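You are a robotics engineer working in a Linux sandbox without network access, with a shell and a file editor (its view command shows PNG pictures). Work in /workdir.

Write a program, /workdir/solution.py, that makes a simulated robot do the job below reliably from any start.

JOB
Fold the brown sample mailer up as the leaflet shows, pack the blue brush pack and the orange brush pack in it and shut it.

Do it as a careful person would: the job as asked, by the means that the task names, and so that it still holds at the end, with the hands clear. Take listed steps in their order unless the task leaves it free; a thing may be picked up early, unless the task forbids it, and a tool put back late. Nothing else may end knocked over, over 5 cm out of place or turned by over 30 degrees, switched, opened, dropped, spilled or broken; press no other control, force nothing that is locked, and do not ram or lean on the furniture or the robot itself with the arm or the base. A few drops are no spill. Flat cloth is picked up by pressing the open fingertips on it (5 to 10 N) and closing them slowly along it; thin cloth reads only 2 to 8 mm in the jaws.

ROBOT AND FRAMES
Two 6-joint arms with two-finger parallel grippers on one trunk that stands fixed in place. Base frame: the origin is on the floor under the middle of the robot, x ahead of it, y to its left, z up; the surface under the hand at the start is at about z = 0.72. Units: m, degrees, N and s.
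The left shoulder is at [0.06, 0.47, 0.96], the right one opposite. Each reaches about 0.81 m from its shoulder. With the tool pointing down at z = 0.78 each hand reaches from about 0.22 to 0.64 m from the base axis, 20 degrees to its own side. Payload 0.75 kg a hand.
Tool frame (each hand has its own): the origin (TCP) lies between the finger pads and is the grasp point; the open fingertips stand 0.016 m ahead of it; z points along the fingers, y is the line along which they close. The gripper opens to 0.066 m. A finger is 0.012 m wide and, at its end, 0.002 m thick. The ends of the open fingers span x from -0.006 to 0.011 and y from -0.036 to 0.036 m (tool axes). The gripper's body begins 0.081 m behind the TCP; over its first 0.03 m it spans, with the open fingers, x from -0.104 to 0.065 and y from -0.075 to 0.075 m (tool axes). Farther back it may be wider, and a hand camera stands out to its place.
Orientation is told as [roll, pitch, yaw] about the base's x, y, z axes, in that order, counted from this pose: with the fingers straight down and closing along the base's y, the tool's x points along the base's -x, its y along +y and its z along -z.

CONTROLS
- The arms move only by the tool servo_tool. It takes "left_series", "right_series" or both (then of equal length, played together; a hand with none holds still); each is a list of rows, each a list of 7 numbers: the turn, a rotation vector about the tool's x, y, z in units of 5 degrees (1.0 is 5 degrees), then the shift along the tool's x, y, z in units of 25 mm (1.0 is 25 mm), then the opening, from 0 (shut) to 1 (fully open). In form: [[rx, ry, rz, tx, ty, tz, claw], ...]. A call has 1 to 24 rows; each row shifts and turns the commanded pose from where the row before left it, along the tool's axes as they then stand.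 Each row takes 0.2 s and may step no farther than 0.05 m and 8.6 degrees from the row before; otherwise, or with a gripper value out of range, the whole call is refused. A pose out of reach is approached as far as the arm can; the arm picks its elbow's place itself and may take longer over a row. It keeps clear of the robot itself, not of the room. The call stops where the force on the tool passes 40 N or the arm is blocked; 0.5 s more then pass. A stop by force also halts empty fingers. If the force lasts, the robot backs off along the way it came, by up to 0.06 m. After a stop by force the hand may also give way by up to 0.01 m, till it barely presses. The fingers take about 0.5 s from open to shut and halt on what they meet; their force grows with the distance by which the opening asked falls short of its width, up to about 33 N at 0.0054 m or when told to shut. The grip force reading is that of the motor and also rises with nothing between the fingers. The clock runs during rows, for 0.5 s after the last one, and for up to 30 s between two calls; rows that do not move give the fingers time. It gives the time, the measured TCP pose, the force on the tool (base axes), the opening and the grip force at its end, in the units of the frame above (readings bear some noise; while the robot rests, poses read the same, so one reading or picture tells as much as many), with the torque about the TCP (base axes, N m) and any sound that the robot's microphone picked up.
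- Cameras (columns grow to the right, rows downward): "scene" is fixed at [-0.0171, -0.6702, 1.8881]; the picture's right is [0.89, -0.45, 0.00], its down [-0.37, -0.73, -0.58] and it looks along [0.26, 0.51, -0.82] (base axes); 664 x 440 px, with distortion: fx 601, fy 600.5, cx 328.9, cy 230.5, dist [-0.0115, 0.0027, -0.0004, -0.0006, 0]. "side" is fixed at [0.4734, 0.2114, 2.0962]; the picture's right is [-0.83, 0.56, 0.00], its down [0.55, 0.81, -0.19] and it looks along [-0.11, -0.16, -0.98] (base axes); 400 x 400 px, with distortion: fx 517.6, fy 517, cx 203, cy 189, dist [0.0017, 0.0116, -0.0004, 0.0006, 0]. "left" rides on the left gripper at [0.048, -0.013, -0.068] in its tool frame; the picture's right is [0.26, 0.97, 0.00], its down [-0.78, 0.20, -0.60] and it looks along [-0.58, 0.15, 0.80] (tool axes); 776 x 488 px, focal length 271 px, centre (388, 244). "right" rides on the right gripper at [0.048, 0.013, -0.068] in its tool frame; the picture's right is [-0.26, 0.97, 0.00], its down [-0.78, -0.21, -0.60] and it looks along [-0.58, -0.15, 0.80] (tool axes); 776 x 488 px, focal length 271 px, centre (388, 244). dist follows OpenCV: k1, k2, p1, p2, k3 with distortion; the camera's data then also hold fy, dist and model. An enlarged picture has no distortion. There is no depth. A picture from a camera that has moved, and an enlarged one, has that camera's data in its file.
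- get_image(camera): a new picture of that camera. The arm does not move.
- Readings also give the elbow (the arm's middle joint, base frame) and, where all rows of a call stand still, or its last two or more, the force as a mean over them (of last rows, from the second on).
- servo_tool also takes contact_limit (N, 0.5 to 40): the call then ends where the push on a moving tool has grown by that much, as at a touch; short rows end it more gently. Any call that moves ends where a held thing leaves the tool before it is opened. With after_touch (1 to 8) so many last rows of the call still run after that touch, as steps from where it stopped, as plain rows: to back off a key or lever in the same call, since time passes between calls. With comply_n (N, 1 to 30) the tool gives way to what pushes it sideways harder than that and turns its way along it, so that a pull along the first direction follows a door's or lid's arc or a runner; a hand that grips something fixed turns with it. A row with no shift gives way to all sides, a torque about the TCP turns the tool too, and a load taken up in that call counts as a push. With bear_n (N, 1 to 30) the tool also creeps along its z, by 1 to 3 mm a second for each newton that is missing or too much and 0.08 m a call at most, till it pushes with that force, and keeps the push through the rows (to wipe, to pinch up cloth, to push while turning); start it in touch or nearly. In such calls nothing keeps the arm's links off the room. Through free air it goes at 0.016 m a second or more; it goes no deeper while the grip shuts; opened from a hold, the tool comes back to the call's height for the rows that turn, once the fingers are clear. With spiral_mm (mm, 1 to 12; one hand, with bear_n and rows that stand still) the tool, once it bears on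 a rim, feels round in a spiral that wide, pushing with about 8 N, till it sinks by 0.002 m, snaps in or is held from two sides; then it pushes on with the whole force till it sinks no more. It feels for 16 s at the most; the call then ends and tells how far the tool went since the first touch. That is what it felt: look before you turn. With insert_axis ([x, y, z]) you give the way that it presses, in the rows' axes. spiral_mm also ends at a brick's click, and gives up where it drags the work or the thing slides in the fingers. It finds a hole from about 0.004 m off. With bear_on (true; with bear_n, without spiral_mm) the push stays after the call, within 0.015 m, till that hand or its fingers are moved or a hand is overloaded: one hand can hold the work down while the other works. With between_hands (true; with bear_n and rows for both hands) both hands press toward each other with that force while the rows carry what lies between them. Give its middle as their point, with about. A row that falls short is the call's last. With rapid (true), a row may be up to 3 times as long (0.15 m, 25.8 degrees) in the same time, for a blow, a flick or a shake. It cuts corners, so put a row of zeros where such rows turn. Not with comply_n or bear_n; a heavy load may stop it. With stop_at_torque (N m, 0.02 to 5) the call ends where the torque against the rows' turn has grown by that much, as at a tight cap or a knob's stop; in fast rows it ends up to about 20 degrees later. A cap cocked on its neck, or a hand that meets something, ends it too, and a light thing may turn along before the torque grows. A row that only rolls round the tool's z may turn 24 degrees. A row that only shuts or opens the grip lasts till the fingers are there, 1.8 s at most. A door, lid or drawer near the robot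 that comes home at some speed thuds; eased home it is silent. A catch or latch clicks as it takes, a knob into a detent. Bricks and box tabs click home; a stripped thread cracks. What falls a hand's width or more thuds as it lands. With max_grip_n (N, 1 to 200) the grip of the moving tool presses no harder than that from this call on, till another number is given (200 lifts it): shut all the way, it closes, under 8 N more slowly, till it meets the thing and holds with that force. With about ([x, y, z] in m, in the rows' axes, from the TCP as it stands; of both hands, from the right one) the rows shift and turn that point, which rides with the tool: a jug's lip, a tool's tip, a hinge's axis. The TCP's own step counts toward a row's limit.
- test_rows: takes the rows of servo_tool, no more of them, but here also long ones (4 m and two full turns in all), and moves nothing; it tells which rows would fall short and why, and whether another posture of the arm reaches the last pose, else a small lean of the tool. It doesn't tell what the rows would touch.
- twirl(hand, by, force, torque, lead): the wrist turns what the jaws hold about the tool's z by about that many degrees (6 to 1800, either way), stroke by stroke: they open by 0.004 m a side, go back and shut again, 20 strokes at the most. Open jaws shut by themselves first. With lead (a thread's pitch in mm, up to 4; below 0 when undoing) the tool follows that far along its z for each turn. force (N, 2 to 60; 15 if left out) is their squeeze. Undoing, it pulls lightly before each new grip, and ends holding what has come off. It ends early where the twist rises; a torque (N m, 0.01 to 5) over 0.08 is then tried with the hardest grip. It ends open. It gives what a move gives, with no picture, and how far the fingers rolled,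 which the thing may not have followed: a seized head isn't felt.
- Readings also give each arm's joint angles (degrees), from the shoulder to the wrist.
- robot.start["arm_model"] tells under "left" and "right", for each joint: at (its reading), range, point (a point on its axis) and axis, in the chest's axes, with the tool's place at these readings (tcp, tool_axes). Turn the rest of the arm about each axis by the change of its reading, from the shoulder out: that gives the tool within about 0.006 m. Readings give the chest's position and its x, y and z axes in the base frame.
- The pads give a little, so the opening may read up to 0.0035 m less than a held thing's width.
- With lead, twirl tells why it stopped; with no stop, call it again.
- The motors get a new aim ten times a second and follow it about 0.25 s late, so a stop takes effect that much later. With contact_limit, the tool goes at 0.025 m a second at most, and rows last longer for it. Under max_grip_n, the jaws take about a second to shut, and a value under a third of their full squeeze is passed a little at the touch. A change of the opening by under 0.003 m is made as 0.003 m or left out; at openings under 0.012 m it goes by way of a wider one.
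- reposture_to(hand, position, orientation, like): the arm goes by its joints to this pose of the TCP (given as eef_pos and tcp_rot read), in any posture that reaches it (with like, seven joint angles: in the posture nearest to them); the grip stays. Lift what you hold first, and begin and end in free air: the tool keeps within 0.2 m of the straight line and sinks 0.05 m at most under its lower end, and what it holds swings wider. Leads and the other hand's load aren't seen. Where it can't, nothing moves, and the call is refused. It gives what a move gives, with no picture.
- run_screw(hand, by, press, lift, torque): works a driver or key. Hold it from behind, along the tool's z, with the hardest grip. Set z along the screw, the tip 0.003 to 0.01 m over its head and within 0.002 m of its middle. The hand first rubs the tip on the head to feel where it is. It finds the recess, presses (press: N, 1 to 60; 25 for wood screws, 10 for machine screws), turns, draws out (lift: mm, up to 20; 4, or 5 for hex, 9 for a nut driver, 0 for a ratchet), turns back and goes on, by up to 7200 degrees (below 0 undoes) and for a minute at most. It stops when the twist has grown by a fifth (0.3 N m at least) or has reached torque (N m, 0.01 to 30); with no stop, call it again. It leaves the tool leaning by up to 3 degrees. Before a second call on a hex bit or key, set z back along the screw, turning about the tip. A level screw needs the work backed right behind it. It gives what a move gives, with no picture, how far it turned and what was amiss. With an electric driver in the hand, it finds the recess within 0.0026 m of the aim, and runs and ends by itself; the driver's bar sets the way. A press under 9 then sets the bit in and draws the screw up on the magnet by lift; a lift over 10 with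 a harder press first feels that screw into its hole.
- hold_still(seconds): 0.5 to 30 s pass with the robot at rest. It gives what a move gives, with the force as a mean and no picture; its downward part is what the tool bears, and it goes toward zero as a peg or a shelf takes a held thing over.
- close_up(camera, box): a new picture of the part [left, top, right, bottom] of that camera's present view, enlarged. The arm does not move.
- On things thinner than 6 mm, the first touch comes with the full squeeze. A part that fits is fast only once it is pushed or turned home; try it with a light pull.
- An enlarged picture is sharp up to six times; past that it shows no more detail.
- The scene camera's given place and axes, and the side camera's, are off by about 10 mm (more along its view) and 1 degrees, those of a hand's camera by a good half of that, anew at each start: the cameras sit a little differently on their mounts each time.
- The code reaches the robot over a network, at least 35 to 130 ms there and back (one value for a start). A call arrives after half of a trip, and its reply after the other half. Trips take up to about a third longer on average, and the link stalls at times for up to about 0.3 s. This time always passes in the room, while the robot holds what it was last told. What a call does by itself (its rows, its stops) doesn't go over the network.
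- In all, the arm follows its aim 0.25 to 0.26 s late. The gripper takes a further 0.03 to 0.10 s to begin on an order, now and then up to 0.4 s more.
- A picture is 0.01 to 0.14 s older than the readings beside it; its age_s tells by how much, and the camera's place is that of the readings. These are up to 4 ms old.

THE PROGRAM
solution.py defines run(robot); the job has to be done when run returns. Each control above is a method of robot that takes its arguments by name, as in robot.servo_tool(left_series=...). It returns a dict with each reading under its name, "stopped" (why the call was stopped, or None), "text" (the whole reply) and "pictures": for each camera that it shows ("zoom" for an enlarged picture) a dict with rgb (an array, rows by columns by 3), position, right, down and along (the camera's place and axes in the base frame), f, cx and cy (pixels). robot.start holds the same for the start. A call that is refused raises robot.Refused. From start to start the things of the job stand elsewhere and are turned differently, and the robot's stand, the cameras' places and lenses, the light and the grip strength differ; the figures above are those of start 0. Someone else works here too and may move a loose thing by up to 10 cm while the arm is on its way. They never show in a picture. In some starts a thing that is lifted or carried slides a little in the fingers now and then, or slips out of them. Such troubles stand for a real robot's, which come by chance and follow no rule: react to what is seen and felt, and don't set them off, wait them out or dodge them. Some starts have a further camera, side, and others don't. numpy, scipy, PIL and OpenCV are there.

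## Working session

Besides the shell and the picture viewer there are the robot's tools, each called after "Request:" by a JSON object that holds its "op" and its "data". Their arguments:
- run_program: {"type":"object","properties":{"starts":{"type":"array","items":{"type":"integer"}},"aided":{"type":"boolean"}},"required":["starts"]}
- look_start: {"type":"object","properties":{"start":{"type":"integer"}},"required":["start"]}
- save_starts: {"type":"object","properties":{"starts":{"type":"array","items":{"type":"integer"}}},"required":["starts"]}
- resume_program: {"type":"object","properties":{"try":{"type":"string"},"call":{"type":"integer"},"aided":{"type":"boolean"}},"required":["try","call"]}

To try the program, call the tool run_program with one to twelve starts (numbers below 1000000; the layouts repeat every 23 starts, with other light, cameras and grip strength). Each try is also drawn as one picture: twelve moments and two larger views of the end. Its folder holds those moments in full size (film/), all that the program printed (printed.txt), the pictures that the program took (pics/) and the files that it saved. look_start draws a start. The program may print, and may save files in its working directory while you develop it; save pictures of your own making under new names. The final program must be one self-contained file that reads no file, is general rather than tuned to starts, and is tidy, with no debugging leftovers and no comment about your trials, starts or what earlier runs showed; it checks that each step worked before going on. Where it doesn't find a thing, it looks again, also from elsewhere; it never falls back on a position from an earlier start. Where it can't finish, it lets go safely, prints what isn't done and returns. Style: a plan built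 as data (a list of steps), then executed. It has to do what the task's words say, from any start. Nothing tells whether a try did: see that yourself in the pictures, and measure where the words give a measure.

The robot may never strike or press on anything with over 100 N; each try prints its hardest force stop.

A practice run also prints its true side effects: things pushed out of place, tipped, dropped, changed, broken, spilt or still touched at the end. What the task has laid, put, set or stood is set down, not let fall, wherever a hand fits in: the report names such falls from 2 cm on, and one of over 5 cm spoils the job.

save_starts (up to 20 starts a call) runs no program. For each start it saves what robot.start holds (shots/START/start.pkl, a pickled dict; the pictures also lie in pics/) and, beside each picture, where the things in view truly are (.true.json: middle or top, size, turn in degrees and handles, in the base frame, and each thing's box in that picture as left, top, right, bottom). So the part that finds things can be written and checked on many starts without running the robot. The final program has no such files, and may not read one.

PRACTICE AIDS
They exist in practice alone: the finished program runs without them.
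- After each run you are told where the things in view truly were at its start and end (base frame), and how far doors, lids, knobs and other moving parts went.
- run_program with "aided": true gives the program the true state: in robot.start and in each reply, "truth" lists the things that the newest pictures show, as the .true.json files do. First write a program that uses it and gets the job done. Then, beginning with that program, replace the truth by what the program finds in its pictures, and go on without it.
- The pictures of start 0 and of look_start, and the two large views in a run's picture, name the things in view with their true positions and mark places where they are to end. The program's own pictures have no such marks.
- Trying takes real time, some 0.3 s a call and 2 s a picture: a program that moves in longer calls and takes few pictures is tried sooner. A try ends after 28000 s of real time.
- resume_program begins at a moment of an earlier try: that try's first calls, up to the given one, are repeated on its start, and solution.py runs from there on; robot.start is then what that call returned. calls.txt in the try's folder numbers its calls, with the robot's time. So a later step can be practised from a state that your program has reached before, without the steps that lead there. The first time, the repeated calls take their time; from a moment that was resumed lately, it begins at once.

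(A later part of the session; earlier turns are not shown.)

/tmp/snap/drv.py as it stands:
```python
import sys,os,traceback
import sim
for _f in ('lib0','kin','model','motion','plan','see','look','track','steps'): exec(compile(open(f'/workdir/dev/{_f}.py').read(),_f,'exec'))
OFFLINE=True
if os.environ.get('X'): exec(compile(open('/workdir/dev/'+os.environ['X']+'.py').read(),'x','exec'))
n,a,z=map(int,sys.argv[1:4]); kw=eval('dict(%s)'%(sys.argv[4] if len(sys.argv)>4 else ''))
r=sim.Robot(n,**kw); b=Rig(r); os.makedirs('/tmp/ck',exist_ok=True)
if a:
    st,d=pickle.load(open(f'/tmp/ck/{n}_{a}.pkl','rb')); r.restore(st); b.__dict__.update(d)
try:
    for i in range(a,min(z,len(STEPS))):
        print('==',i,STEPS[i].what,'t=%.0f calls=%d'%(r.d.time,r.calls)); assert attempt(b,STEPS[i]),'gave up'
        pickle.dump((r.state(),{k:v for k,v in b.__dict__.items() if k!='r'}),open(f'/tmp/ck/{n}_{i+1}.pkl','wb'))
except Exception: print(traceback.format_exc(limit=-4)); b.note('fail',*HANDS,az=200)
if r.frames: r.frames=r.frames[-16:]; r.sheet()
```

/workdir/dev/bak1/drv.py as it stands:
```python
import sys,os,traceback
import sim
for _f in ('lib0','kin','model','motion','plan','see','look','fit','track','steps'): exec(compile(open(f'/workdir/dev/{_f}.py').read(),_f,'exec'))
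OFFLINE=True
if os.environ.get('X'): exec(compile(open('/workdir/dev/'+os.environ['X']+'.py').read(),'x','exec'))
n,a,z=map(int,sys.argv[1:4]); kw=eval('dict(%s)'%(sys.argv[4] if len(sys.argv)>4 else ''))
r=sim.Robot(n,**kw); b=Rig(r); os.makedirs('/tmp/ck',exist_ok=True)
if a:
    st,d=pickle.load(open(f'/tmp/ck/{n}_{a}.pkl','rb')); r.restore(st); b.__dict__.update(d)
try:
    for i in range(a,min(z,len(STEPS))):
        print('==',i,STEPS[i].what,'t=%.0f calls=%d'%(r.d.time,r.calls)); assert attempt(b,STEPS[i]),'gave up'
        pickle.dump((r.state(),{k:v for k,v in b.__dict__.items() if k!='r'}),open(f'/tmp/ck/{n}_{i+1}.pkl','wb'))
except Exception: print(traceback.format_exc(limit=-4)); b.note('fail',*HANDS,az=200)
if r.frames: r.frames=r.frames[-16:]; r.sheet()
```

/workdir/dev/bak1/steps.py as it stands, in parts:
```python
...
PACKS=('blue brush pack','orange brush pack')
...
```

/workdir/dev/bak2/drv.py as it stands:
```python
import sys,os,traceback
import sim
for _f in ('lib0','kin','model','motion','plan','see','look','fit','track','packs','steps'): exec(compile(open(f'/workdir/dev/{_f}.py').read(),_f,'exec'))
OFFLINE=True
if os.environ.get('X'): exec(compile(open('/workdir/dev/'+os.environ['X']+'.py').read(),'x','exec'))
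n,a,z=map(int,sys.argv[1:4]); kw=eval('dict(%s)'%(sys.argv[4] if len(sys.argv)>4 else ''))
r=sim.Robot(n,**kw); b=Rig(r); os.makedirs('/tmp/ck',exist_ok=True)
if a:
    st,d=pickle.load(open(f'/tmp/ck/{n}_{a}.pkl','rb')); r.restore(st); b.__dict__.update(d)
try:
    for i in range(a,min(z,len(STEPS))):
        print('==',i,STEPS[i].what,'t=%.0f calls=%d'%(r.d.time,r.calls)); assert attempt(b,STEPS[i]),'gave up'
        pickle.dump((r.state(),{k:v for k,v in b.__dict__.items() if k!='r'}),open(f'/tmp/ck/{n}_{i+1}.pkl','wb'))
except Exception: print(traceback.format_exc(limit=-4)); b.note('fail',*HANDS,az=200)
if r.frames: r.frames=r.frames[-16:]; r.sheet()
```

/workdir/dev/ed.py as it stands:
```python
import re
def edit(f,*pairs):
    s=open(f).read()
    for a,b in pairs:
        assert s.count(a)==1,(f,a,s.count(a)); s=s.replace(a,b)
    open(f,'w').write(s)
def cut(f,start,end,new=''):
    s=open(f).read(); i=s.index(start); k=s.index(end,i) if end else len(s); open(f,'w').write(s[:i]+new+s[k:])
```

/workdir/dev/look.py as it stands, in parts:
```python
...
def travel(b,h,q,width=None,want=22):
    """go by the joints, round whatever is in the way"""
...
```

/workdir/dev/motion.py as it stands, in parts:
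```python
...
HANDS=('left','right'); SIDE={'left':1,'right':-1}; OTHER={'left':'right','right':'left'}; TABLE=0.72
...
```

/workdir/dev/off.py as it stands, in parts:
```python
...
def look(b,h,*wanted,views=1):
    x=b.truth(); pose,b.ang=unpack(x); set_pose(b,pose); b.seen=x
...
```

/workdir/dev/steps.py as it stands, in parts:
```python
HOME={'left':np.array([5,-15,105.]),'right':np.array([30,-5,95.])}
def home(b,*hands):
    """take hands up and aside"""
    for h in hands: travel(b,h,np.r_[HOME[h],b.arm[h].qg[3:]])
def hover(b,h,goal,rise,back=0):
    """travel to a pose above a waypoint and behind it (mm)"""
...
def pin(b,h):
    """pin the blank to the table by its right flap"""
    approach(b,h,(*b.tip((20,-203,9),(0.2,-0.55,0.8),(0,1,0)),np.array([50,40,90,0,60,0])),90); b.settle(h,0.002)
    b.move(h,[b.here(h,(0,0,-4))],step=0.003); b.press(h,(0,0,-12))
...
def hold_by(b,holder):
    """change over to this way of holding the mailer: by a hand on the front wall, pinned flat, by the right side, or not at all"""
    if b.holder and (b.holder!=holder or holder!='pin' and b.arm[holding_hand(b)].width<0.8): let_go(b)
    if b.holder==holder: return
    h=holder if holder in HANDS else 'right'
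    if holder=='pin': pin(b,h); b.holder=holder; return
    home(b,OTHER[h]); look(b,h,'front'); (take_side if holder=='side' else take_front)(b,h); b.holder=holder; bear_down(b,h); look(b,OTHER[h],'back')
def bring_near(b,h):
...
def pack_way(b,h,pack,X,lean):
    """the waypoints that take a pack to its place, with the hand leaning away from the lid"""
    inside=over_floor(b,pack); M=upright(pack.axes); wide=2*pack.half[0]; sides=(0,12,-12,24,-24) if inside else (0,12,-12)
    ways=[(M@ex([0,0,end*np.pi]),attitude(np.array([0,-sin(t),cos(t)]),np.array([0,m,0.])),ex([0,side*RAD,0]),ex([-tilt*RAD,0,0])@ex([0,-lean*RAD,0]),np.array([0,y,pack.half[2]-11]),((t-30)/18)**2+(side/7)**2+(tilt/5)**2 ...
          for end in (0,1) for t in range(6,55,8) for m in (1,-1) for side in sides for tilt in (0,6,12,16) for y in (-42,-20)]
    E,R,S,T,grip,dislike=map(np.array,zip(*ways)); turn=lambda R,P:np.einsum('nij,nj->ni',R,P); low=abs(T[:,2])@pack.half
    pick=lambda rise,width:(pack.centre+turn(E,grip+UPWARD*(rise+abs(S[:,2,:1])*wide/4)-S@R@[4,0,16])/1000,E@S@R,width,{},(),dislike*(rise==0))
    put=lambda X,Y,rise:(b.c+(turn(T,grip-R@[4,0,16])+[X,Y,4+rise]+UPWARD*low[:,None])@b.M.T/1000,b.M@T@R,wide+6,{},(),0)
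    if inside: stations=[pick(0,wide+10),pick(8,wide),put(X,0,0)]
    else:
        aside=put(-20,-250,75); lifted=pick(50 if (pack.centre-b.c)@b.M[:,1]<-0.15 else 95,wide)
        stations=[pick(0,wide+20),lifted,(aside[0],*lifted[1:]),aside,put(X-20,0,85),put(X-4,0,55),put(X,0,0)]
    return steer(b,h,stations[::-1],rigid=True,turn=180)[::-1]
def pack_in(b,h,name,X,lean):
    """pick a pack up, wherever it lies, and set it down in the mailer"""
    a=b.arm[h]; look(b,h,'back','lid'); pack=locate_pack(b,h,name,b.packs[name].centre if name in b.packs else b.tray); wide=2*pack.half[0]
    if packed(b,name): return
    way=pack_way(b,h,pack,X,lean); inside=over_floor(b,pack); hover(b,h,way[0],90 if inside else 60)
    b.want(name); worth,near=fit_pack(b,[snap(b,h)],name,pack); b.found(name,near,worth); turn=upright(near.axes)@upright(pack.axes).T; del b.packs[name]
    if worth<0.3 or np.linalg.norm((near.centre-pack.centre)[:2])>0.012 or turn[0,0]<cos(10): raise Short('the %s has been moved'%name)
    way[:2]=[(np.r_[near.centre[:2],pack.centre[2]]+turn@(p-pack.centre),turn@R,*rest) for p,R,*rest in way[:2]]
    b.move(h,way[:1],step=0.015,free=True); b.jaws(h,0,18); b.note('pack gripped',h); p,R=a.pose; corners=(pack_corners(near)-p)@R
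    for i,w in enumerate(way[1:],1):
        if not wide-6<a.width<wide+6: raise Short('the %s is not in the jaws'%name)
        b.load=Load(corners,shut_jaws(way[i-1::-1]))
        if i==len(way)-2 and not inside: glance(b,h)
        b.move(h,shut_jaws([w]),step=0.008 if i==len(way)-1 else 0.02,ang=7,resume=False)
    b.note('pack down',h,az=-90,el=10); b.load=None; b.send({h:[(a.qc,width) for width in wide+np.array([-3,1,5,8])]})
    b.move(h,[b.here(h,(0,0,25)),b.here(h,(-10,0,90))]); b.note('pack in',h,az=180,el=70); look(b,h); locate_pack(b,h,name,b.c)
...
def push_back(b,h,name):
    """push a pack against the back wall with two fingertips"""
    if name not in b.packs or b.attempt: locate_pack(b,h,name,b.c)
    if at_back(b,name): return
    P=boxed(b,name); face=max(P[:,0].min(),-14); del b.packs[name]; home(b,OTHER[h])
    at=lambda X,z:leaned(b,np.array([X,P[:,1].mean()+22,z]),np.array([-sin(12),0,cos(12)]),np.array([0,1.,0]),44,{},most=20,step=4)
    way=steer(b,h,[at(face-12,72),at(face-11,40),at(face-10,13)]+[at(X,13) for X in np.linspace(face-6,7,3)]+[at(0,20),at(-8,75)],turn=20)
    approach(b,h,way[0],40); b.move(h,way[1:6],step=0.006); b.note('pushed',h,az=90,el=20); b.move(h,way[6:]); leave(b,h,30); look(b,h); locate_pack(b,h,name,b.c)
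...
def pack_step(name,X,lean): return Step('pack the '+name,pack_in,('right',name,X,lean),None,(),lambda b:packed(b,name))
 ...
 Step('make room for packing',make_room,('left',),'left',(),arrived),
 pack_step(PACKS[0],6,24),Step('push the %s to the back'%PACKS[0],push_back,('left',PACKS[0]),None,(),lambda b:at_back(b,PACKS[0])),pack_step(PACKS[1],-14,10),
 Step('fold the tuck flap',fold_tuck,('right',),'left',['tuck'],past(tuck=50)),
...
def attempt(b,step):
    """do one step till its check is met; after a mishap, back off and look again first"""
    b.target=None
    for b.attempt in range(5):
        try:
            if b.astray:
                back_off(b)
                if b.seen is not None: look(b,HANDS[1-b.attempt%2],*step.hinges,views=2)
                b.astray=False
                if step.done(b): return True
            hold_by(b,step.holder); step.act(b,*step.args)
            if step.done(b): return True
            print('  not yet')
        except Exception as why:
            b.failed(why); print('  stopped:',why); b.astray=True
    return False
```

```bash
cd /workdir/dev; cat fit.py track.py packs.py
```

```text
RAD=np.pi/180
def _carries():
    """which panels each hinge carries"""
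    def line(n): return [n]+line(PANELS[n][0]) if n else []
    return np.array([[h in line(n) for h in HINGES] for n in NAMES])
CARRIES=_carries()
PIVOTS,AXES=[np.array([(*PANELS[n][i],0) for n in HINGES],float) for i in (1,2)]
def unpack(x): return x[:3]*[0.001,0.001,RAD],dict(zip(HINGES,x[3:]))
def state_of(b): return np.r_[pose_of(b)*[1000,1000,1/RAD],[b.ang[n] for n in HINGES]]
def edges_seen(view,pose,angles):
    """the edge points that a view shows: panel, place, pixel, outward normal, length in pixels, and whether on the outline; and the mask"""
    Rs,ts=panel_frames(angles); M,c=turned(pose); R=Rs[S_PANEL]; local=np.einsum('nij,nj->ni',R,S_POINT)+ts[S_PANEL]; W=local@M.T+c
    i=np.nonzero(view.free(W))[0]; W,R=W[i],M@R[i]; uv=view.pixels(W); shift=lambda D:view.pixels(W+D*0.001)-uv
    along=shift(np.einsum('nij,nj->ni',R,S_DIR[i])); length=np.linalg.norm(along,axis=1)+1e-9; normal=along[:,::-1]*[1,-1]/length[:,None]
    side=lambda D:np.sign((shift(D)*normal).sum(1))[:,None]
    normal=normal*side(np.einsum('nij,nj->ni',R,S_OUT[i])); corner=W+R[:,:,2]*side(R[:,:,2])*THICK/2; at=view.pixels(corner); mask=silhouette(view,pose,angles)
    outer=(view.at(mask,at+2.5*normal)<0.3)&(view.at(mask,at+6*normal)<0.3); inner=~outer&(S_HINGE[i]<0)
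    inner[inner]=~hidden(local[i[inner]],(view.p-c)@M,Rs,ts,S_PANEL[i[inner]],0.003); keep=outer|inner; W=np.where(outer[:,None],corner,W)[keep]
    return S_PANEL[i[keep]],W,view.pixels(W),normal[keep],5*length[keep],outer[keep],mask
def evidence(view,uv,normal,length,outer,offsets):
    """how much each point's normal looks like an edge at these offsets (px)"""
    step=offsets[1]-offsets[0]; line=uv[:,None]+normal[:,None]*np.r_[offsets-step/2,offsets[-1]+step/2][:,None]; e=np.zeros((len(uv),len(offsets)))
    e[outer]=np.diff((view.at(view.distance,line[outer],np.nan)/1.5).clip(-0.5,0.5),axis=1)
    along=(normal[:,::-1]*[1,-1]*length.clip(3,12)[:,None]/3)[~outer,None]; shade=np.mean([view.at(view.shade,line[~outer]+k*along,np.nan) for k in (-1,0,1)],axis=0)
    e[~outer]=(2.5*(abs(np.diff(shade,axis=1))-0.012*step)).clip(0,0.3*step)
    return np.nan_to_num(e).clip(0,1)
class Fit:
    """the state of the mailer that explains some views; with its tilt and each camera's small error"""
    def __init__(s,views,prior,spread):
        s.views=views; s.cameras=[v.read for v in views]; s.prior=np.r_[prior,np.zeros(3+6*len(views))]
        s.spread=np.r_[spread,1,1,1,np.tile([0.2]*3+[0.7]*3,len(views))]
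    def place(s,x):
        pose,angles=unpack(x); c=turned(pose)[1]; tilt=ex([*-x[19:21]*RAD,0])
        for v,(R,p),d in zip(s.views,s.cameras,x[22:].reshape(-1,6)): v.R,v.p=tilt@ex(-d[:3]*RAD)@R,c+tilt@(p-d[3:]/1000-c)-UPWARD*x[21]/1000
        return pose,angles
    def slopes(s,k,x,panel,W,uv,normal):
        """how far the points move along their normals with each part of the state"""
        v=s.views[k]; pose,angles=unpack(x); M,c=turned(pose); Rs,ts=panel_frames(angles); J=np.zeros((len(W),len(x)))
        g=np.c_[normal*v.f,-((uv-v.centre)*normal).sum(1)]@v.R.T/((W-v.p)@v.R[:,2])[:,None]; twist=np.cross(W-c,g)*RAD
        axes=np.einsum('nij,nj->ni',Rs[1:],AXES)@M.T; pivots=(np.einsum('nij,nj->ni',Rs[1:],PIVOTS/1000)+ts[1:])@M.T
        J[:,:3]=np.c_[g[:,:2]/1000,twist[:,2]]; J[:,3:19]=(twist@axes.T-g@np.cross(axes,pivots).T*RAD)*CARRIES[panel]
        J[:,19:22]=np.c_[twist[:,:2],g[:,2]/1000]; J[:,22+6*k:28+6*k]=np.c_[np.cross(W-v.p,g)*RAD,g/1000]
        return J
    def doubt(s,x): return 5*np.log1p(((x-s.prior)/s.spread)**2/9).sum()
    def refine(s,x,widths):
        """draw the edges to the nearest ones in the pictures, looking ever more narrowly (px)"""
        for width in widths:
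            pose,angles=s.place(x); offsets=np.linspace(-3,3,25)*width if width>3 else np.arange(-8,8.1); parts=[]
            for k,v in enumerate(s.views):
                panel,W,uv,normal,length,outer,_=edges_seen(v,pose,angles); weight=np.minimum(length/5,1)*np.where(outer,1,0.5*(width<7))
                parts.append((s.slopes(k,x,panel,W,uv,normal),evidence(v,uv,normal,length,outer,offsets),weight,outer))
            J,e,weight,outer=map(np.concatenate,zip(*parts)); dx=x*0
            for _ in range(8):
                near=e*np.exp(-0.5*((offsets-(J@dx)[:,None])/width)**2); found=near.sum(1); w=weight*found/(found+0.25)/(width+2)**2
                pull=10/9/(s.spread**2+(x+dx-s.prior)**2/9); info=J.T@(J*w[:,None])+np.diag(pull)
                dx=np.linalg.solve(info,J.T@(w*(near@offsets)/(found+1e-9))+pull*(s.prior-x))
            x=x+dx
        s.vague=np.linalg.inv(info)[:19,:19]
        return x
    def score(s,x,width=1.5):
        """how well a state agrees with the pictures and with what was expected"""
        pose,angles=s.place(x); offsets=np.arange(-3,3.1)*width/1.5; total=-s.doubt(x); hits=[]
        for v in s.views:
            panel,W,uv,normal,length,outer,mask=edges_seen(v,pose,angles); weight=np.minimum(length/5,1); vote=v.vote[mask[::3,::3]>0]
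            found=(evidence(v,uv,normal,length,outer,offsets)@np.exp(-0.5*(offsets/width)**2)).clip(0,1)
            total+=0.3*weight@np.where(outer,np.log((0.2+found)/0.45),np.log((0.5+found)/0.7))+0.01*vote.sum(); hits.append(found[outer]>0.4)
        s.hits=np.concatenate(hits)
        return total
    def scan(s,x,name):
        """the state with the best other angle of one hinge"""
        i=3+HINGES.index(name); trials=[np.r_[x[:i],a,x[i+1:]] for a in np.arange(-8,150,4.) if abs(a-x[i])>7]
        return max(trials,key=lambda t:s.score(t,3))
    def settle(s,x,hinges):
        """try other angles of these hinges, one by one"""
        for name in hinges: x=max([x,s.refine(s.scan(x,name),(4,2.5,1.5,1))],key=s.score)
        x=s.refine(x,(1,)); s.score(x); s.good=len(s.hits)>40 and s.hits.mean()>0.65
        return x
    def solve(s,hinges,*others):
        """the best state near the expected one, or near others"""
        starts=[np.r_[x,s.prior[len(x):]] for x in (s.prior,*others)]
        return s.settle(max([s.refine(x,w) for x in starts for w in ((10,5,2.5,1.5,1),(20,14,7,3.5,2,1))],key=s.score),hinges)
    def search(s,hinges,*others):
        """the best state anywhere around the expected place"""
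        def covers(x): pose,angles=unpack(x); return sum(v.vote[silhouette(v,pose,angles)[::3,::3]>0].sum() for v in s.views)
        s.place(s.prior); steps=np.arange(-120,121,20); shifts=np.pad(block(steps,steps,np.arange(-36,37,12)),((0,0),(0,16)))
        found=sorted(s.prior[:19]+shifts,key=covers)[-5:]
        return s.solve(hinges,*found,*[np.r_[found[-1][:3],x[3:]] for x in others])
def visible_edges(view,pose,angles):
    """the cut edges that this view shows against other parts of the mailer"""
    Rs,ts=panel_frames(angles); M,c=turned(pose); W=board_points(pose,angles,S_PANEL,S_POINT)
    return view.free(W)&(S_HINGE<0)&~hidden((W-c)@M,(view.p-c)@M,Rs,ts,S_PANEL,0.004)
def preview(b,h,q):
    """a small empty view from these joint angles, with what the robot would hide"""
    a=b.arm[h]; view=View(dict(rgb=np.zeros((163,259,3),np.uint8),f=271/3,cx=388/3,cy=244/3),*a.camera(q))
    for P in arm_parts(a,q)[:4]+arm_parts(b.arm[OTHER[h]]): view.fill(view.blind,P,1)
    return view
def best_view(b,h,wanted,known,used):
    """the joint angles from which a picture tells most about the mailer's place and the wanted hinges"""
    a=b.arm[h]; x=state_of(b); pose,angles=unpack(x); points=lambda x:board_points(*unpack(x),S_PANEL,S_POINT); W=points(x)
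    moves=np.stack([points(x+d)-W for d in np.eye(len(x))*0.1],1)/0.1; ahead=board_points(pose,angles,S_PANEL,S_POINT+S_DIR*0.001)
    targets=[b.c+UPWARD*0.03]+[W[S_PANEL==NAMES.index(n)].mean(0) for n in wanted]
    Q=viewpoints(b,h,targets,(0.16,0.2,0.25,0.3),400); Q=Q[(gaps(b,h,Q,66)>28)&np.all([np.abs(Q-q).max(1)>18 for q in [np.full(6,999)]+used],axis=0)][:140]; care=np.array([1,1,2]+[0.3*(n in wanted) for n in HINGES])**2; options=[]
    for q in Q:
        view=preview(b,h,q); uv=view.pixels(W); along=view.pixels(ahead)-uv; size=np.linalg.norm(along,axis=1)[:,None]+1e-9; normal=along[:,::-1]*[1,-1]/size
        mask=silhouette(view,pose,angles); outer=np.minimum(view.at(mask,uv+2.5*normal),view.at(mask,uv-2.5*normal))<0.3
        weight=visible_edges(view,pose,angles)*np.where(outer,1,0.3)*np.sqrt(np.minimum(size[:,0]/0.4,1))
        turns=np.stack([np.cross(d,W-view.p)*0.003 for d in np.eye(3)]+[W*0+d*0.0007 for d in np.eye(3)],1)
        J=((view.pixels(W[:,None]+0.1*np.concatenate([moves,turns],1))-uv[:,None])*normal[:,None]).sum(-1)*10*weight[:,None]
        info=J.T@J+block_diag(known,np.eye(6)); spread=np.linalg.inv(info)[:-6,:-6]
        options.append(np.sqrt(care@np.diag(spread))+0.0012*np.abs((q-a.qg)*[2,2,2,1,1,1]).max())
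    if not options: raise Short('the %s camera finds no viewpoint'%h)
    return Q[np.argmin(options)]
def gaze(b,h,P,distances,earlier=()):
    """take a picture from where the hand's camera looks down on most of these points, away from earlier views"""
    a=b.arm[h]; Q=viewpoints(b,h,[P.mean(0)],distances,600); Q=Q[gaps(b,h,Q,66)>(30 if a.shots else 50)][:200]; worth=[]
    for q in Q:
        view=preview(b,h,q); apart=min([np.linalg.norm(view.p-v.p) for v in earlier]+[0.15])
        worth.append(100*view.shows(P,pose_of(b),b.ang).mean()+40*unit(view.p-P.mean(0))[2]+200*apart-0.04*np.abs((q-a.qg)*[2,2,2,1,1,1]).max())
    for q in Q[np.argsort(worth)[::-1][:4]]:
        try: travel(b,h,q,66)
        except Short: continue
        return snap(b,h)
    raise Short('the %s camera finds no viewpoint'%h)
def patch(centre,half,height=TABLE):
    """a grid of points round a place"""
    return block(*[c+np.linspace(-r,r,7) for c,r in zip(centre,half)],[height])
def latched_hinges(b): return [k+h[0].upper() for h in b.latched for k in ('outer','top','inner','fear','bear')]+['front','back']*bool(b.latched)
def spreads(b,wanted=()):
    """how far the state may lie from the expected one"""
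    loose=dict(back=7,front=4,bearL=5,bearR=5)
    return np.r_[6,6,3,[1 if n in latched_hinges(b) else 10 if n in wanted else loose.get(n,3) for n in HINGES]]
def look(b,h,*wanted,views=1):
    """take pictures till the mailer's place and the wanted hinges are known"""
    prior,spread=state_of(b),spreads(b,wanted); known=np.diag(1/spread**2); seen,used=[],[]; b.want(*wanted)
    free=sorted((n for n in HINGES if n not in latched_hinges(b)),key=lambda n:n not in wanted); before=np.r_[prior[:3],b.seen[3:]]; found=False
    limits=np.r_[1.5,1.5,0.8,[2.2 if n in wanted and n in free and not n.startswith(('top','inner','lid')) else 99 for n in HINGES]]
    for _ in range(views+3):
        used.append(best_view(b,h,wanted,known,used))
        try: travel(b,h,used[-1],66)
        except Short: continue
        seen.append(snap(b,h)); fit=Fit(seen,prior,spread); x=fit.solve(free,before,*[b.seen]*found)
        if not fit.good:
            seen.append(gaze(b,h,patch(b.c,(0.18,0.22),TABLE+0.04),(0.4,0.46,0.52),seen)); spread[:3]=60,60,20
            fit=Fit(seen,prior,spread); x=fit.search(free,before)
        b.verdict(fit,x,wanted)
        if not fit.good: continue
        pose,b.ang=unpack(x); set_pose(b,pose); b.seen=x[:19]; known=np.linalg.inv(fit.vague); found=True
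        if len(seen)>=views and (np.diag(fit.vague)<limits**2).all(): break
    if not found: raise Short('the mailer is not to be seen')
def glance(b,h):
    """make sure, from where the hand is, that the mailer is still in its place"""
    b.want('glance'); prior=state_of(b); fit=Fit([snap(b,h)],prior,spreads(b)); x=fit.solve(()); b.verdict(fit,x,())
    if len(fit.hits)>40 and (fit.hits.mean()<0.5 or (abs(x[:3]-prior[:3])>[6,8,4]).any()): raise Short('the mailer has been moved')
from collections import namedtuple
FLAT,ON_EDGE=np.array([19,67.5,9]),np.array([9,67.5,19])
Pack=namedtuple('Pack','centre axes half')
def pack_corners(pack): return pack.centre+block(*[(-r,r) for r in pack.half])@pack.axes.T/1000
def colour_patches(view,name):
    """the pixels of each patch of a pack's colour"""
    colour=view.colour[name]; labels=cv2.connectedComponents(cv2.dilate(colour,np.ones((7,7))))[1]*colour
    return [np.argwhere(labels==i)[:,::-1] for i in np.nonzero(np.bincount(labels.ravel())>30)[0] if i]
def rough_packs(view,name):
    """packs that might explain the largest patches of their colour on the table"""
    boxes=[cv2.minAreaRect(view.ground(uv,TABLE+0.018)[:,:2].astype(np.float32)) for uv in colour_patches(view,name)]
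    return [Pack(np.array([x,y,TABLE+0.012]),ex([0,0,np.radians(turn+90*(size[0]>size[1]))]),FLAT) for (x,y),size,turn in sorted(boxes,key=lambda box:-np.prod(box[1])) if 0.0006<np.prod(size)<0.02 and 0.17<x<0.72 and -0.48<y<0.42][:3]
def pack_map(view,name,pack):
    """the distance map to the convex outline of a pack's colour round its place"""
    near=np.zeros_like(view.blind); view.fill(near,pack_corners(pack._replace(half=pack.half+8))); level=np.full(near.shape,-1,np.float32)
    patches=[uv for uv in colour_patches(view,name) if near[uv[:,1],uv[:,0]].mean()>0.3]
    if patches: cv2.fillConvexPoly(level,cv2.convexHull(np.vstack(patches).astype(np.int32)),1)
    return distance_map(level)
def top_rim(half):
    """points (mm, the pack's own axes) on the edges of a pack's top face"""
    x,y,z=half; return np.vstack([block((-x,x),np.arange(3-y,y-2,5),(z,)),block(np.arange(3-x,x-2,3),(-y,y),(z,))])
def outline_misfit(view,distance,pack,P):
    """how far (px) a coloured outline lies inside a pack's top edge or outside its foot; its glossy sides may or may not show the colour"""
    top,foot=[view.at(distance,view.pixels(pack.centre+Q@pack.axes.T/1000),0)+0.5 for Q in (P,P*[1,1,-1])]
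    return np.maximum(top,0)+np.minimum(np.maximum(top,foot),0)
def fit_pack(b,views,name,rough):
    """how well a pack that rests near a rough place fits its outlines in these views, and that pack"""
    maps=[pack_map(v,name,rough) for v in views]; flat=upright(rough.axes); at=lambda pack,P:pack.centre+P@pack.axes.T/1000; best=(0,rough)
    for half,roll,foot,dislike in [(FLAT,0,3.5,0),(ON_EDGE,0,3.5,0.15),(FLAT,0,21.5,0.2)]+[(FLAT,roll,3.5,0.12) for roll in (28,-28) if over_floor(b,rough)]:
        spread=np.array([20,20,1,1,4 if roll else 1,20]); x=np.zeros(6)
        def pose(x):
            axes=flat@ex([0,0,x[5]*RAD])@ex([x[3]*RAD,0,0])@ex([0,(roll+x[4])*RAD,0])
            return Pack(np.array([*rough.centre[:2],TABLE+(foot+abs(axes[2,::2])@half[::2])/1000])+x[:3]/1000,axes,half)
        for scale in (10,3,1.5):
            rims=[P[v.shows(at(pose(x),P),pose_of(b),b.ang)] for v in views for P in [top_rim(half)]]
            if min(map(len,rims))<20: break
            misfits=lambda x:[outline_misfit(v,m,pose(x),P) for v,m,P in zip(views,maps,rims)]
            x=least_squares(lambda u:np.r_[0.6*np.arctan(np.concatenate(misfits(u-100))/scale/2),(u-100)/spread],x+100,diff_step=1e-3,max_nfev=25).x-100
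        else:
            worth=min(np.exp(-r**2/18).mean() for r in misfits(x))-0.003*((x/spread)[2:5]**2).sum()-dislike
            if worth>best[0]: best=worth,pose(x)
    return best
def over_floor(b,pack): return (abs((pack.centre-b.c)@b.M)[:2]<[0.05,0.085]).all()
def upright(axes): return ex([0,0,np.arctan2(-axes[0,1],axes[1,1])])
def locate_pack(b,h,name,near):
    """look for a pack near a place, then all over the table, and from two sides once it is seen"""
    places=[(near,(0.1,0.1)),(b.tray,(0.2,0.25)),(b.c,(0.05,0.08)),((b.c+b.tray)/2,(0.2,0.25)),(b.c,(0.2,0.25))]; seen=[]; b.want(name)
    for centre,half in places:
        seen.append(gaze(b,h,patch(centre,half,TABLE+0.02),np.array([0.17,0.22,0.28])+half[1]*0.8,seen)); views=seen[-1:]
        worth,pack=max([fit_pack(b,views,name,rough) for rough in rough_packs(views[0],name)],key=lambda fit:fit[0],default=(0,None)); b.found(name,pack,worth)
        for _ in range(2*(worth>0.3)):
            views=[views[-1],gaze(b,h,pack.centre+(pack_corners(pack)-pack.centre)*1.15,(0.18,0.22,0.26),views)]; worth,pack=fit_pack(b,views,name,pack); b.found(name,pack,worth)
            if worth>0.45: b.packs[name]=pack; return pack
    raise Short('the %s is not to be seen'%name)
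def tray_in(view):
    """the best place for the black tray in a view, the share that matches and the share in view"""
    P=block(np.arange(0.3,0.62,0.01),np.arange(-0.35,0.05,0.01),[TABLE]); table=np.percentile(view.at(view.shade,view.pixels(P[view.free(P)])),70)
    packs=cv2.dilate(sum(view.colour.values()),np.ones((9,9))); mask=np.where(packs>0,1.3,view.shade<table-0.4)
    return locate(view,mask,[np.array([(-85,-95),(85,-95),(85,95),(-85,95)])],TABLE+0.006,(0.47,-0.2),0.2,np.radians(np.arange(-90,90,3)))
def locate_tray(b):
    """find the black tray with the right hand's camera"""
    seen=[]; b.want('tray')
    for _ in range(4):
        seen.append(gaze(b,'right',patch(b.tray,(0.16,0.18)),(0.38,0.44,0.5),seen)); pose,match,share=tray_in(seen[-1]); b.note('   tray %s %.2f %.2f'%(pose,match,share))
        if match>0.7:
            b.tray=pose
            if share>0.75: return
    raise Short('the tray is not to be seen')
```

```bash
cd /workdir/dev; cat > e21.py <<'EOF'
from ed import *
edit('steps.py',
("    for h in hands: travel(b,h,np.r_[HOME[h],b.arm[h].qg[3:]])",
 "    for h in hands:\n        if abs(b.arm[h].qg[:3]-HOME[h]).max()>3: travel(b,h,np.r_[HOME[h],b.arm[h].qg[3:]])"),
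("    if b.holder==holder: return\n    h=holder if holder in HANDS else 'right'\n    if holder=='pin': pin(b,h); b.holder=holder; return\n    home(b,OTHER[h]); look(b,h,'front');",
 "    if b.holder==holder: return\n    h=holder if holder in HANDS else 'right'; home(b,OTHER[h])\n    if holder=='pin': pin(b,h); b.holder=holder; return\n    look(b,h,'front');"),
("            hold_by(b,step.holder); step.act(b,*step.args)",
 "            hold_by(b,step.holder)\n            if step.args and not step.holder: home(b,OTHER[step.args[0]])\n            step.act(b,*step.args)"),
("; del b.packs[name]; home(b,OTHER[h])\n","; del b.packs[name]\n"),
("for tilt in (0,6,12,16)","for tilt in (12,14,16)"),
("(tilt/5)**2","((tilt-12)/3)**2"),
("pack_step(PACKS[1],-14,10)","pack_step(PACKS[1],-11,12)"),
)
EOF
python3 e21.py; cat /tmp/e12.txt | cut -c1-200 | tail -60; cat f.sh all.sh; cat drv.py
```

```text
wall gripped l[87 81 41] F[0 0 1] w3 bearL=0 |m [0 0] 0 t0 R.tipp>innerR:6 R.tipm>innerR:11 L.tipp>back:6 L.tipp>wingL:5 L.tipm>wingL:5 L.tipp>bearL:3 L.tipm>back:6 L.tipm>bearL:5
roll l[25 81 48] F[0 0 2] w3 back=120 lid=0 |m [0 0] 0 t0 L.tipp>back:12 L.tipm>back:10 L.tipp>wingL:4 L.tipm>wingL:3 L.tipp>bearL:7 L.tipm>bearL:10 R.tipp>innerR:7 R.tipm>innerR:11
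open l[ 1 85 38] F[2 0 1] w50 back=122 lid=2 bearL=3 |m [-1  0] 0 t0 L.tipp>back:10 L.tipm>back:7 L.tipm>wingL:0 L.tipp>bearL:4 L.tipm>bearL:6 R.tipp>innerR:7 R.tipm>innerR:11
push l[-8 85 25] F[1 0 4] w50 front=75 back=140 lid=3 bearL=-0 |m [-1  0] 0 t0 L.tipp>back:5 R.tipp>innerR:7 R.tipm>innerR:12 L.finm>fearL:0
pressed l[-10  86  23] F[ 4  0 16] w51 front=72 back=143 fearL=-1 bearR=-2 |m [-1  0] 0 t0 L.tipp>back:15 R.tipp>innerR:8 R.tipm>innerR:12 L.finm>fearL:0
off l[41 84 52] F[0 0 0] w55 front=70 back=83 lid=0 bearL=8 |m [-1  0] 0 t0 L.finm>fearL:0 L.tipp>back:16 R.tipp>innerR:7 R.tipm>innerR:12 L.tipp>wingL:0
   travel left 3 7 [35. 46.]
   look#0 v1 hit 0.96/139 err [-0.4 -0.3 -0.1] front 70+0 back 83+0 lid 0-1  
   look#0 v2 hit 0.96/268 err [-0.3 -0.3 -0.1] front 70+0 back 83-0 lid 0-0  
== 5 bring the mailer near t=286 calls=169 real 85
   steer 9 (21,106,88) (20,97,91)
   travel left 4 12 [34. 51.]
   look#0 v1 hit 0.98/54 err [0.7 0.1 0.2]  glance
front gripped l[-60  55  44] F[-2  4  8] w3 front=83 back=81 |m [-3 -1] 0 t0 R.tipp>innerR:7 R.tipm>innerR:11 L.tipp>front:25 L.tipm>front:28
carried to [0.345 0.12  0.   ] l[-53  57  44] F[-2  2  2] w3 front=88 back=77 lid=-1 topR=-0 |m [0 1] -0 t0 L.tipp>front:32 L.tipm>front:24
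   look#0 v1 hit 0.98/90 err [ 0.4  0.1 -0.1] back 77+0 bearR -1-0  
== 6 turn the right back ear in t=307 calls=184 real 92
   steer 54 (56,-72,174) (56,-86,135) (56,-101,113) (32,-158,65) (56,-115,56) (56,-115,56)
   travel right 3 0 [37. 13.]
start r[  80 -158   48] F[0 0 0] w0  |m [-1  0] 0 t0 L.tipp>front:25 L.tipm>front:24
ear in r[ 40 -59  26] F[-1 -2  0] w0 back=59 bearR=148 wingR=49 |m [0 0] 1 t0 L.tipp>front:25 L.tipm>front:23 R.finp>bearR:2 R.tipp>bearR:4 R.tipm>bearR:4 R.rail>wingR:6
ear done r[  15 -140  110] F[0 0 0] w0 back=71 bearR=88 wingR=41 |m [0 0] 1 t0 L.tipp>front:25 L.tipm>front:25 R.tipm>bearR:2 R.tipp>bearR:1 R.rail>wingR:0
   look#0 v1 hit 0.95/153 err [ 0.2 -0.3  0.1] back 71+1 bearR 88-2  
== 7 turn the right front ear in t=336 calls=196 real 103
   steer 22 (48,-94,13) (48,-94,29) (48,-94,77) (56,-86,70) (48,-94,77) (48,-94,77)
start r[ -80 -158   48] F[0 0 0] w0  |m [0 0] -0 t0 L.tipp>front:25 L.tipm>front:23
ear in r[-30 -59  22] F[ 1 -2  0] w0 fearR=148 |m [-1  0] -0 t0 L.tipp>front:25 L.tipm>front:24 R.finm>fearR:1 R.tipm>fearR:3 R.tipp>fearR:2
ear done r[ -15 -140  110] F[0 0 0] w0 fearR=88 |m [-1  0] -0 t0 L.tipp>front:25 L.tipm>front:24 R.tipp>fearR:2
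   travel right 3 11 [40. 41.]
   look#0 v1 hit 0.99/270 err [ 0.  -0.2  0.1] front 88-1 fearR 88-2  
== 8 turn the left back ear in t=360 calls=208 real 115
   look#0 v1 hit 1.00/198 err [-0.2  0.5 -0.1] front 80-1  
   steer 4 (21,-106,-88)
   look#0 v1 hit 0.82/65 err [-0.   4.4 -0. ] bearR 88+10 OFF glance
front gripped r[-59 -55  45] F[0 0 0] w3 front=84 back=73 |m [-3  0] -0 t0 L.tipp>front:24 L.tipm>front:22 R.tipp>front:23 R.tipm>front:23
   travel left 3 9 [228.  31.]
   look#0 v1 hit 0.98/140 err [ 0.1 -0.2  0. ] back 74+0  
   steer 53 (56,101,-47) (56,115,-91) (56,115,-116) (32,135,-175) (40,126,144) (48,125,171)
   travel left 3 11 [33. 35.]
start l[ 80 158  48] F[0 0 0] w0 front=88 |m [0 0] -0 t0 R.tipp>front:22 R.tipm>front:23
ear in l[39 58 28] F[-1  3  1] w0 back=71 bearL=155 wingL=-1 |m [0 0] -0 t0 R.tipp>front:24 R.tipm>front:24 L.finm>bearL:2 R.rail>wingR:1 L.tipm>bearL:3 L.tipp>bearL:4
ear done l[ 16 140 110] F[0 0 0] w0 back=75 bearL=92 |m [ 0 -1] -0 t0 R.tipp>front:23 R.tipm>front:24 L.tipp>bearL:1 L.tipm>bearL:1
   look#0 v1 hit 0.95/101 err [ 0.3 -0.   0. ] back 75+0 bearL 92-2  
== 9 turn the left front ear in t=409 calls=237 real 144
   steer 14 (56,86,-13) (48,94,-29) (48,94,-50) (48,94,-50) (56,101,-47) (56,101,-47)
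   travel left 3 15 [39. 43.]
start l[-80 158  48] F[0 0 0] w0  |m [0 0] -0 t0 R.tipp>front:22 R.tipm>front:23
ear in l[-31  58  24] F[ 1  2 -1] w0 fearL=152 |m [ 0 -1] -0 t0 R.tipp>front:25 R.tipm>front:25 L.tipp>fearL:2 L.finp>fearL:2 L.tipm>fearL:3
ear done l[-15 140 110] F[0 0 0] w0 fearL=90 |m [ 0 -1] -0 t0 R.tipp>front:23 R.tipm>front:24 L.tipm>fearL:2
   travel left 3 5 [63. 36.]
   look#0 v1 hit 0.99/215 err [-0.3  0.2 -0.1] front 89-1 fearL 90+3  
== 10 raise the left outer wall t=434 calls=250 real 160
   steer 4 (45,90,-0) (52,90,-0) (64,90,-0) (56,90,-0)
   travel left 3 1 [49. 49.]
before l[-24 218  36] F[0 0 0] w66  |m [5 0] 0 t17 R.tipp>front:23 R.tipm>front:24
in l[-22 187  34] F[0 4 0] w66 front=89 back=73 |m [ 7 -3] 0 t16 R.tipp>front:23 R.tipm>front:24 L.tipp>innerL:4
up l[  6  75 117] F[ 0  1 -1] w66 front=88 outerL=89 topL=5 innerL=3 innerR=0 |m [ 4 -4] 0 t0 R.tipp>front:24 R.tipm>front:25 L.tipp>innerL:5 L.finp>tabL:3 L.finp>innerL:1
raised l[  6 222 172] F[0 0 0] w66 outerL=50 topL=2 innerL=2 |m [ 4 -3] 0 t0 R.tipp>front:24 R.tipm>front:24 L.tipp>innerL:1
   look#0 v1 hit 0.99/162 err [-0.2 -0.  -0. ] outerL 50+1  
== 11 roll the left wall in t=459 calls=262 real 168
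#!/bin/bash
# f.sh layout from to : run offline, condensed
python3 drv.py $1 $2 $3 "mu_f=0.9,mu_c=0.7,mu_t=0.8" > /tmp/o$1.txt 2>&1; grep -v "travel" /tmp/o$1.txt | sed 's/[LR].tip[pm]>front:[0-9]* *//g' | cut -c1-${W:-200}
#!/bin/bash
# all.sh from to "grep pattern" kw layouts...
a=$1; z=$2; pat=$3; kw=$4; shift 4; mkdir -p /tmp/out
printf '%s\n' "$@" | OMP_NUM_THREADS=1 xargs -P${P:-2} -I{} sh -c "python3 drv.py {} $a $z '$kw' > /tmp/out/{}.txt 2>&1"
for n in "$@"; do
 if grep -qE "^fail" /tmp/out/$n.txt; then echo "$n: $(grep '^==' /tmp/out/$n.txt | tail -1 | cut -d' ' -f2-5) $(grep -E '^(Short|Runt|.*Error)' /tmp/out/$n.txt | tail -1 | cut -c1-90) $(grep -oE 'File "steps", line [0-9]+' /tmp/out/$n.txt | tail -1| cut -d' ' -f4)"; fi
 grep -E "^($pat)" /tmp/out/$n.txt | sed "s/^/$n: /;s/F\[[^]]*\]//" | cut -c1-${W:-130}; done; echo finished
import sys,os,traceback,time
import sim
for _f in ('lib0','kin','model','motion','plan','see','look','fit','track','packs','steps','aids'): exec(compile(open(f'/workdir/dev/{_f}.py').read(),_f,'exec'))
OFFLINE=True; EYES=os.environ.get('E'); CK=os.environ.get('CK','/tmp/ck'+'e'*bool(EYES)); EVENT=None
for _f in ['off']*(not EYES)+os.environ.get('X','').split(): exec(compile(open(f'/workdir/dev/{_f}.py').read(),_f,'exec'))
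n,a,z=map(int,sys.argv[1:4]); kw=eval('dict(%s)'%(sys.argv[4] if len(sys.argv)>4 else ''))
r=sim.Robot(n,**kw); b=Rig(r); os.makedirs(CK,exist_ok=True); t0=time.time(); r.event=EVENT
if a:
    st,d=pickle.load(open(f'{CK}/{n}_{a}.pkl','rb')); r.restore(st); b.__dict__.update(d); b.seen=state_of(b)
try:
    for i in range(a,min(z,len(PLAN))):
        b.tag=i; print('==',i,PLAN[i].what,'t=%.0f calls=%d real %.0f'%(r.d.time,r.calls,time.time()-t0),flush=True); assert attempt(b,PLAN[i]),'gave up'
        if not os.environ.get('NOSAVE'): pickle.dump((r.state(),{k:v for k,v in b.__dict__.items() if k!='r'}),open(f'{CK}/{n}_{i+1}.pkl','wb'))
except Exception: print(traceback.format_exc(limit=-4)); b.note('fail',*HANDS,az=200)
if r.frames: r.frames=r.frames[-16:]; r.sheet()
```

```bash
cd /workdir/dev; ps aux | grep drv | head; ls /tmp/ck | tr '\n' ' ' | cut -c1-600; echo; time ./all.sh 15 23 "==|pack|  not|   Short" "mu_f=0.9,mu_c=0.7,mu_t=0.8" 1 15
```

```text
agent    12625  0.0  0.0   7696  3252 ?        S    18:52   0:00 timeout 560 python3 drv.py 12 0 30 mu_f=0.9,mu_c=0.7,mu_t=0.8,err=3
agent    12912  0.0  0.0   4320  2640 ?        S    18:55   0:00 grep drv
0_1.pkl 0_10.pkl 0_11.pkl 0_12.pkl 0_13.pkl 0_14.pkl 0_15.pkl 0_16.pkl 0_17.pkl 0_18.pkl 0_19.pkl 0_2.pkl 0_20.pkl 0_21.pkl 0_22.pkl 0_3.pkl 0_4.pkl 0_5.pkl 0_6.pkl 0_7.pkl 0_8.pkl 0_9.pkl 10_1.pkl 10_10.pkl 10_11.pkl 10_12.pkl 10_13.pkl 10_14.pkl 10_15.pkl 10_16.pkl 10_17.pkl 10_18.pkl 10_19.pkl 10_2.pkl 10_20.pkl 10_21.pkl 10_22.pkl 10_3.pkl 10_4.pkl 10_5.pkl 10_6.pkl 10_7.pkl 10_8.pkl 10_9.pkl 11_1.pkl 11_10.pkl 11_11.pkl 11_12.pkl 11_13.pkl 11_14.pkl 11_15.pkl 11_16.pkl 11_17.pkl 11_18.pkl 11_19.pkl 11_2.pkl 11_20.pkl 11_21.pkl 11_22.pkl 11_3.pkl 11_4.pkl 11_5.pkl 11_6.pkl 11_7.pkl 11_8.pk

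1: 16 pack the blue AssertionError: gave up 
1: == 15 make room for packing t=443 calls=212 real 0
1: == 16 pack the blue brush pack t=447 calls=214 real 1
1: pack gripped r[ 106 -229   13]  w40 front=84 |m [0 0] -0 t0 L.tipp>front:28 L.tipm>front:23 R.tipp>blue:9 R.tipm>blue:8
1: pack down r[  8 -41  45]  w40 lid=-2 wingR=82 |m [8 2] 4 t0 R.tipp>blue:9 R.tipm>blue:10 R.finp>blue:1
1: pack in r[ -3 -41 134]  w46  |m [8 2] 4 t0 R.tipp>blue:8 R.tipm>blue:9 R.finp>blue:1 R.cam>blue:0 R.finp>front:2
1:   not yet
1: pack gripped r[ -19 -157   56]  w0  |m [0 0] 0 t0 
1:    Short Short the blue brush pack is not in the jaws [('pack_in', 316)]
1: pack gripped r[ -18 -166   49]  w0  |m [0 0] 0 t0 
1:    Short Short the blue brush pack is not in the jaws [('pack_in', 316)]
1: pack gripped r[ -18 -172   46]  w0  |m [0 0] 0 t0 
1:    Short Short the blue brush pack is not in the jaws [('pack_in', 316)]
1: pack gripped r[ -18 -178   44]  w0  |m [0 0] 0 t0 
1:    Short Short the blue brush pack is not in the jaws [('pack_in', 316)]
15: 18 pack the orange AssertionError: gave up 
15: == 15 make room for packing t=453 calls=219 real 0
15: == 16 pack the blue brush pack t=458 calls=221 real 1
15: pack gripped r[  82 -301   11]  w38 front=84 |m [0 0] 0 t0 L.tipp>front:27 L.tipm>front:25 R.tipp>blue:9 R.tipm>blue:9
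15: pack down r[  7 -42  44]  w38  |m [0 0] -0 t0 R.tipp>blue:10 R.tipm>blue:9
15: pack in r[ -3 -41 134]  w46  |m [0 0] -0 t0 R.tipp>blue:9 R.tipm>blue:9
15: == 17 push the blue brush pack to the back t=497 calls=238 real 9
15: == 18 pack the orange brush pack t=515 calls=247 real 13
15: pack gripped r[ 134 -237   13]  w40  |m [0 0] 0 t0 R.tipm>tray:1 R.tipp>orange:9 R.tipm>orange:9
15: pack down r[-11 -17  41]  w40 wingR=75 |m [0 1] -0 t0 R.tipp>orange:9 R.tipm>orange:10 R.cam>orange:3 R.rail>wingR:0
15: pack in r[-21 -20 126]  w46 lid=-3 |m [0 0] -0 t0 R.rail>wingR:1 R.cam>orange:3 R.tipp>orange:8 R.tipm>orange:10 R.finp>front:
15:   not yet
15: pack gripped r[  -1 -102   53]  w35  |m [0 0] 0 t0 R.finp>orange:9 R.finm>orange:9
15: pack down r[  4 -43  60]  w35 lid=0 fearR=91 bearR=91 wingR=92 topR=89 |m [10 55] -3 t0 R.finp>orange:10 R.finm>orange:10 R.ti
15: pack in r[-21 -41 135]  w46 lid=-1 fearR=89 bearR=89 wingR=85 |m [ 9 58] -4 t0 R.finm>wingR:1 R.tipm>outerR:13 R.finp>orange:8
15:   not yet
15: pack gripped r[ -6 -93  65]  w39 fearR=90 bearR=91 |m [2 3] 0 t0 R.tipp>outerR:13 R.tipp>orange:10 R.tipm>orange:10
15: pack down r[ -5 -33  66]  w39 fearR=92 bearR=92 topR=88 innerR=92 |m [11 61] -2 t0 R.tipp>outerR:5 R.tipp>orange:9 R.tipm>oran
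15: pack in r[-21 -42 126]  w46 fearR=90 bearR=90 |m [11 61] -2 t0 R.tipm>outerR:25 R.tipp>orange:9 R.tipm>orange:9
15:   not yet
15:    Short Short no way for the right hand [('pack_in', 310), ('pack_way', 305), ('steer', 53)]
15:    Short Short no way for the right hand [('pack_in', 310), ('pack_way', 305), ('steer', 53)]
finished
real	0m41.045s
user	0m50.693s
sys	0m0.388s
```

```bash
cd /workdir/dev; Q=1 ./f.sh 1 16 17 | head -30; cat off.py
```

```text
== 16 pack the blue brush pack t=447 calls=215 real 0
   blue b at [ 147. -220.   13.] tilt 0  0.00 err [0. 0. 0.] yaw -0.0 true tilt 0
   steer 60 (24,-157,99) (24,-157,99) (25,-140,8)
     q [ 69  64  41 -20  59 -22] gap 8 edge 9 through 0 low 72
     q [ 69  59  40 -19  65 -24] gap 22 edge 34 through 0 low 127
     q [ 71  55  41 -19  67 -23] gap 43 edge 54 through 0 low 157
     q [ 57  14 118 -26  30 -21] gap 125 edge 99 through 0 low 147
     q [ 54  12 121 -14  23  54] gap 127 edge 99 through 0 low 149
     q [46 38 89 -4 28 37] gap 72 edge 96 through 0 low 94
     q [46 44 89 -5 22 38] gap 20 edge 97 through 0 low 41
   blue b at [ 147. -220.   13.] tilt 0  1.00 err [0. 0. 0.] yaw -0.0 true tilt 0
pack gripped r[ 106 -229   13] F[0 0 0] w40 front=84 |m [0 0] -0 t0 R.tipp>blue:9 R.tipm>blue:8
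pack down r[  8 -41  45] F[0 1 1] w40 lid=-2 wingR=82 |m [7 1] 4 t0 R.tipp>blue:9 R.tipm>blue:9 R.finp>blue:1
pack in r[ -3 -41 134] F[0 0 0] w46  |m [7 1] 4 t0 R.tipp>blue:8 R.finp>blue:1 R.tipm>blue:9 R.cam>blue:3 R.finp>front:1
   blue b at [ -17. -113.   57.] tilt 131  0.00 err [0. 0. 0.] yaw 0.0 true tilt 131
  not yet
   blue b at [ -17. -113.   57.] tilt 131  0.00 err [0. 0. 0.] yaw 0.0 true tilt 131
   steer 48 (25,-153,99) (25,-153,99) (22,-87,93)
     q [ 67  63  44 -18  53 -27] gap 6 edge 7 through 0 low 67
     q [ 68  57  44 -17  59 -29] gap 19 edge 35 through 0 low 122
     q [ 69  53  47 -17  61 -28] gap 40 edge 56 through 0 low 152
     q [ 52  16 117 -19  25 -35] gap 120 edge 99 through 0 low 142
     q [ 40  20 108  28  43 -77] gap 130 edge 99 through 0 low 155
     q [ 52  33  78  19  55 -55] gap 71 edge 85 through 0 low 191
     q [ 52  42  82  23  43 -61] gap 38 edge 38 through 0 low 96
   blue b at [ -15. -113.   57.] tilt 131  1.00 err [0. 0. 0.] yaw 0.0 true tilt 131
pack gripped r[ -13 -155   55] F[0 0 0] w0  |m [0 0] 0 t0 
   Short Short the blue brush pack is not in the jaws [('pack_in', 316)]
stopped l[169 209 417] F[0 0 0] w30 r[ -13 -155   55] F[0 0 0] w0  |m [0 0] 0 t0 
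  stopped: the blue brush pack is not in the jaws
"""truth instead of pictures, for quick offline checks"""
def look(b,h,*wanted,views=1):
    x=b.truth(); pose,b.ang=unpack(x); set_pose(b,pose); b.seen=x
def glance(b,h): pass
def snap(b,h): return None
def true_pack(b,name):
    B=b.r.d.body(name.split()[0]); return Pack(B.xpos.copy(),B.xmat.reshape(3,3)@ex([0,0,np.pi/2]),FLAT)
def fit_pack(b,views,name,rough): return 1,true_pack(b,name)
def locate_pack(b,h,name,near): b.packs[name]=true_pack(b,name); b.found(name,b.packs[name]); return b.packs[name]
def survey(b):
    for h in HANDS: b.swing(h,np.r_[HOME[h],0,90,45]); b.jaws(h,66)
    look(b,0); t=b.T['black sample tray']; b.tray=np.array([*t['centre'][:2],np.radians(t['yaw'])]); note_room(b)
PLAN[0]=PLAN[0]._replace(act=survey)
```

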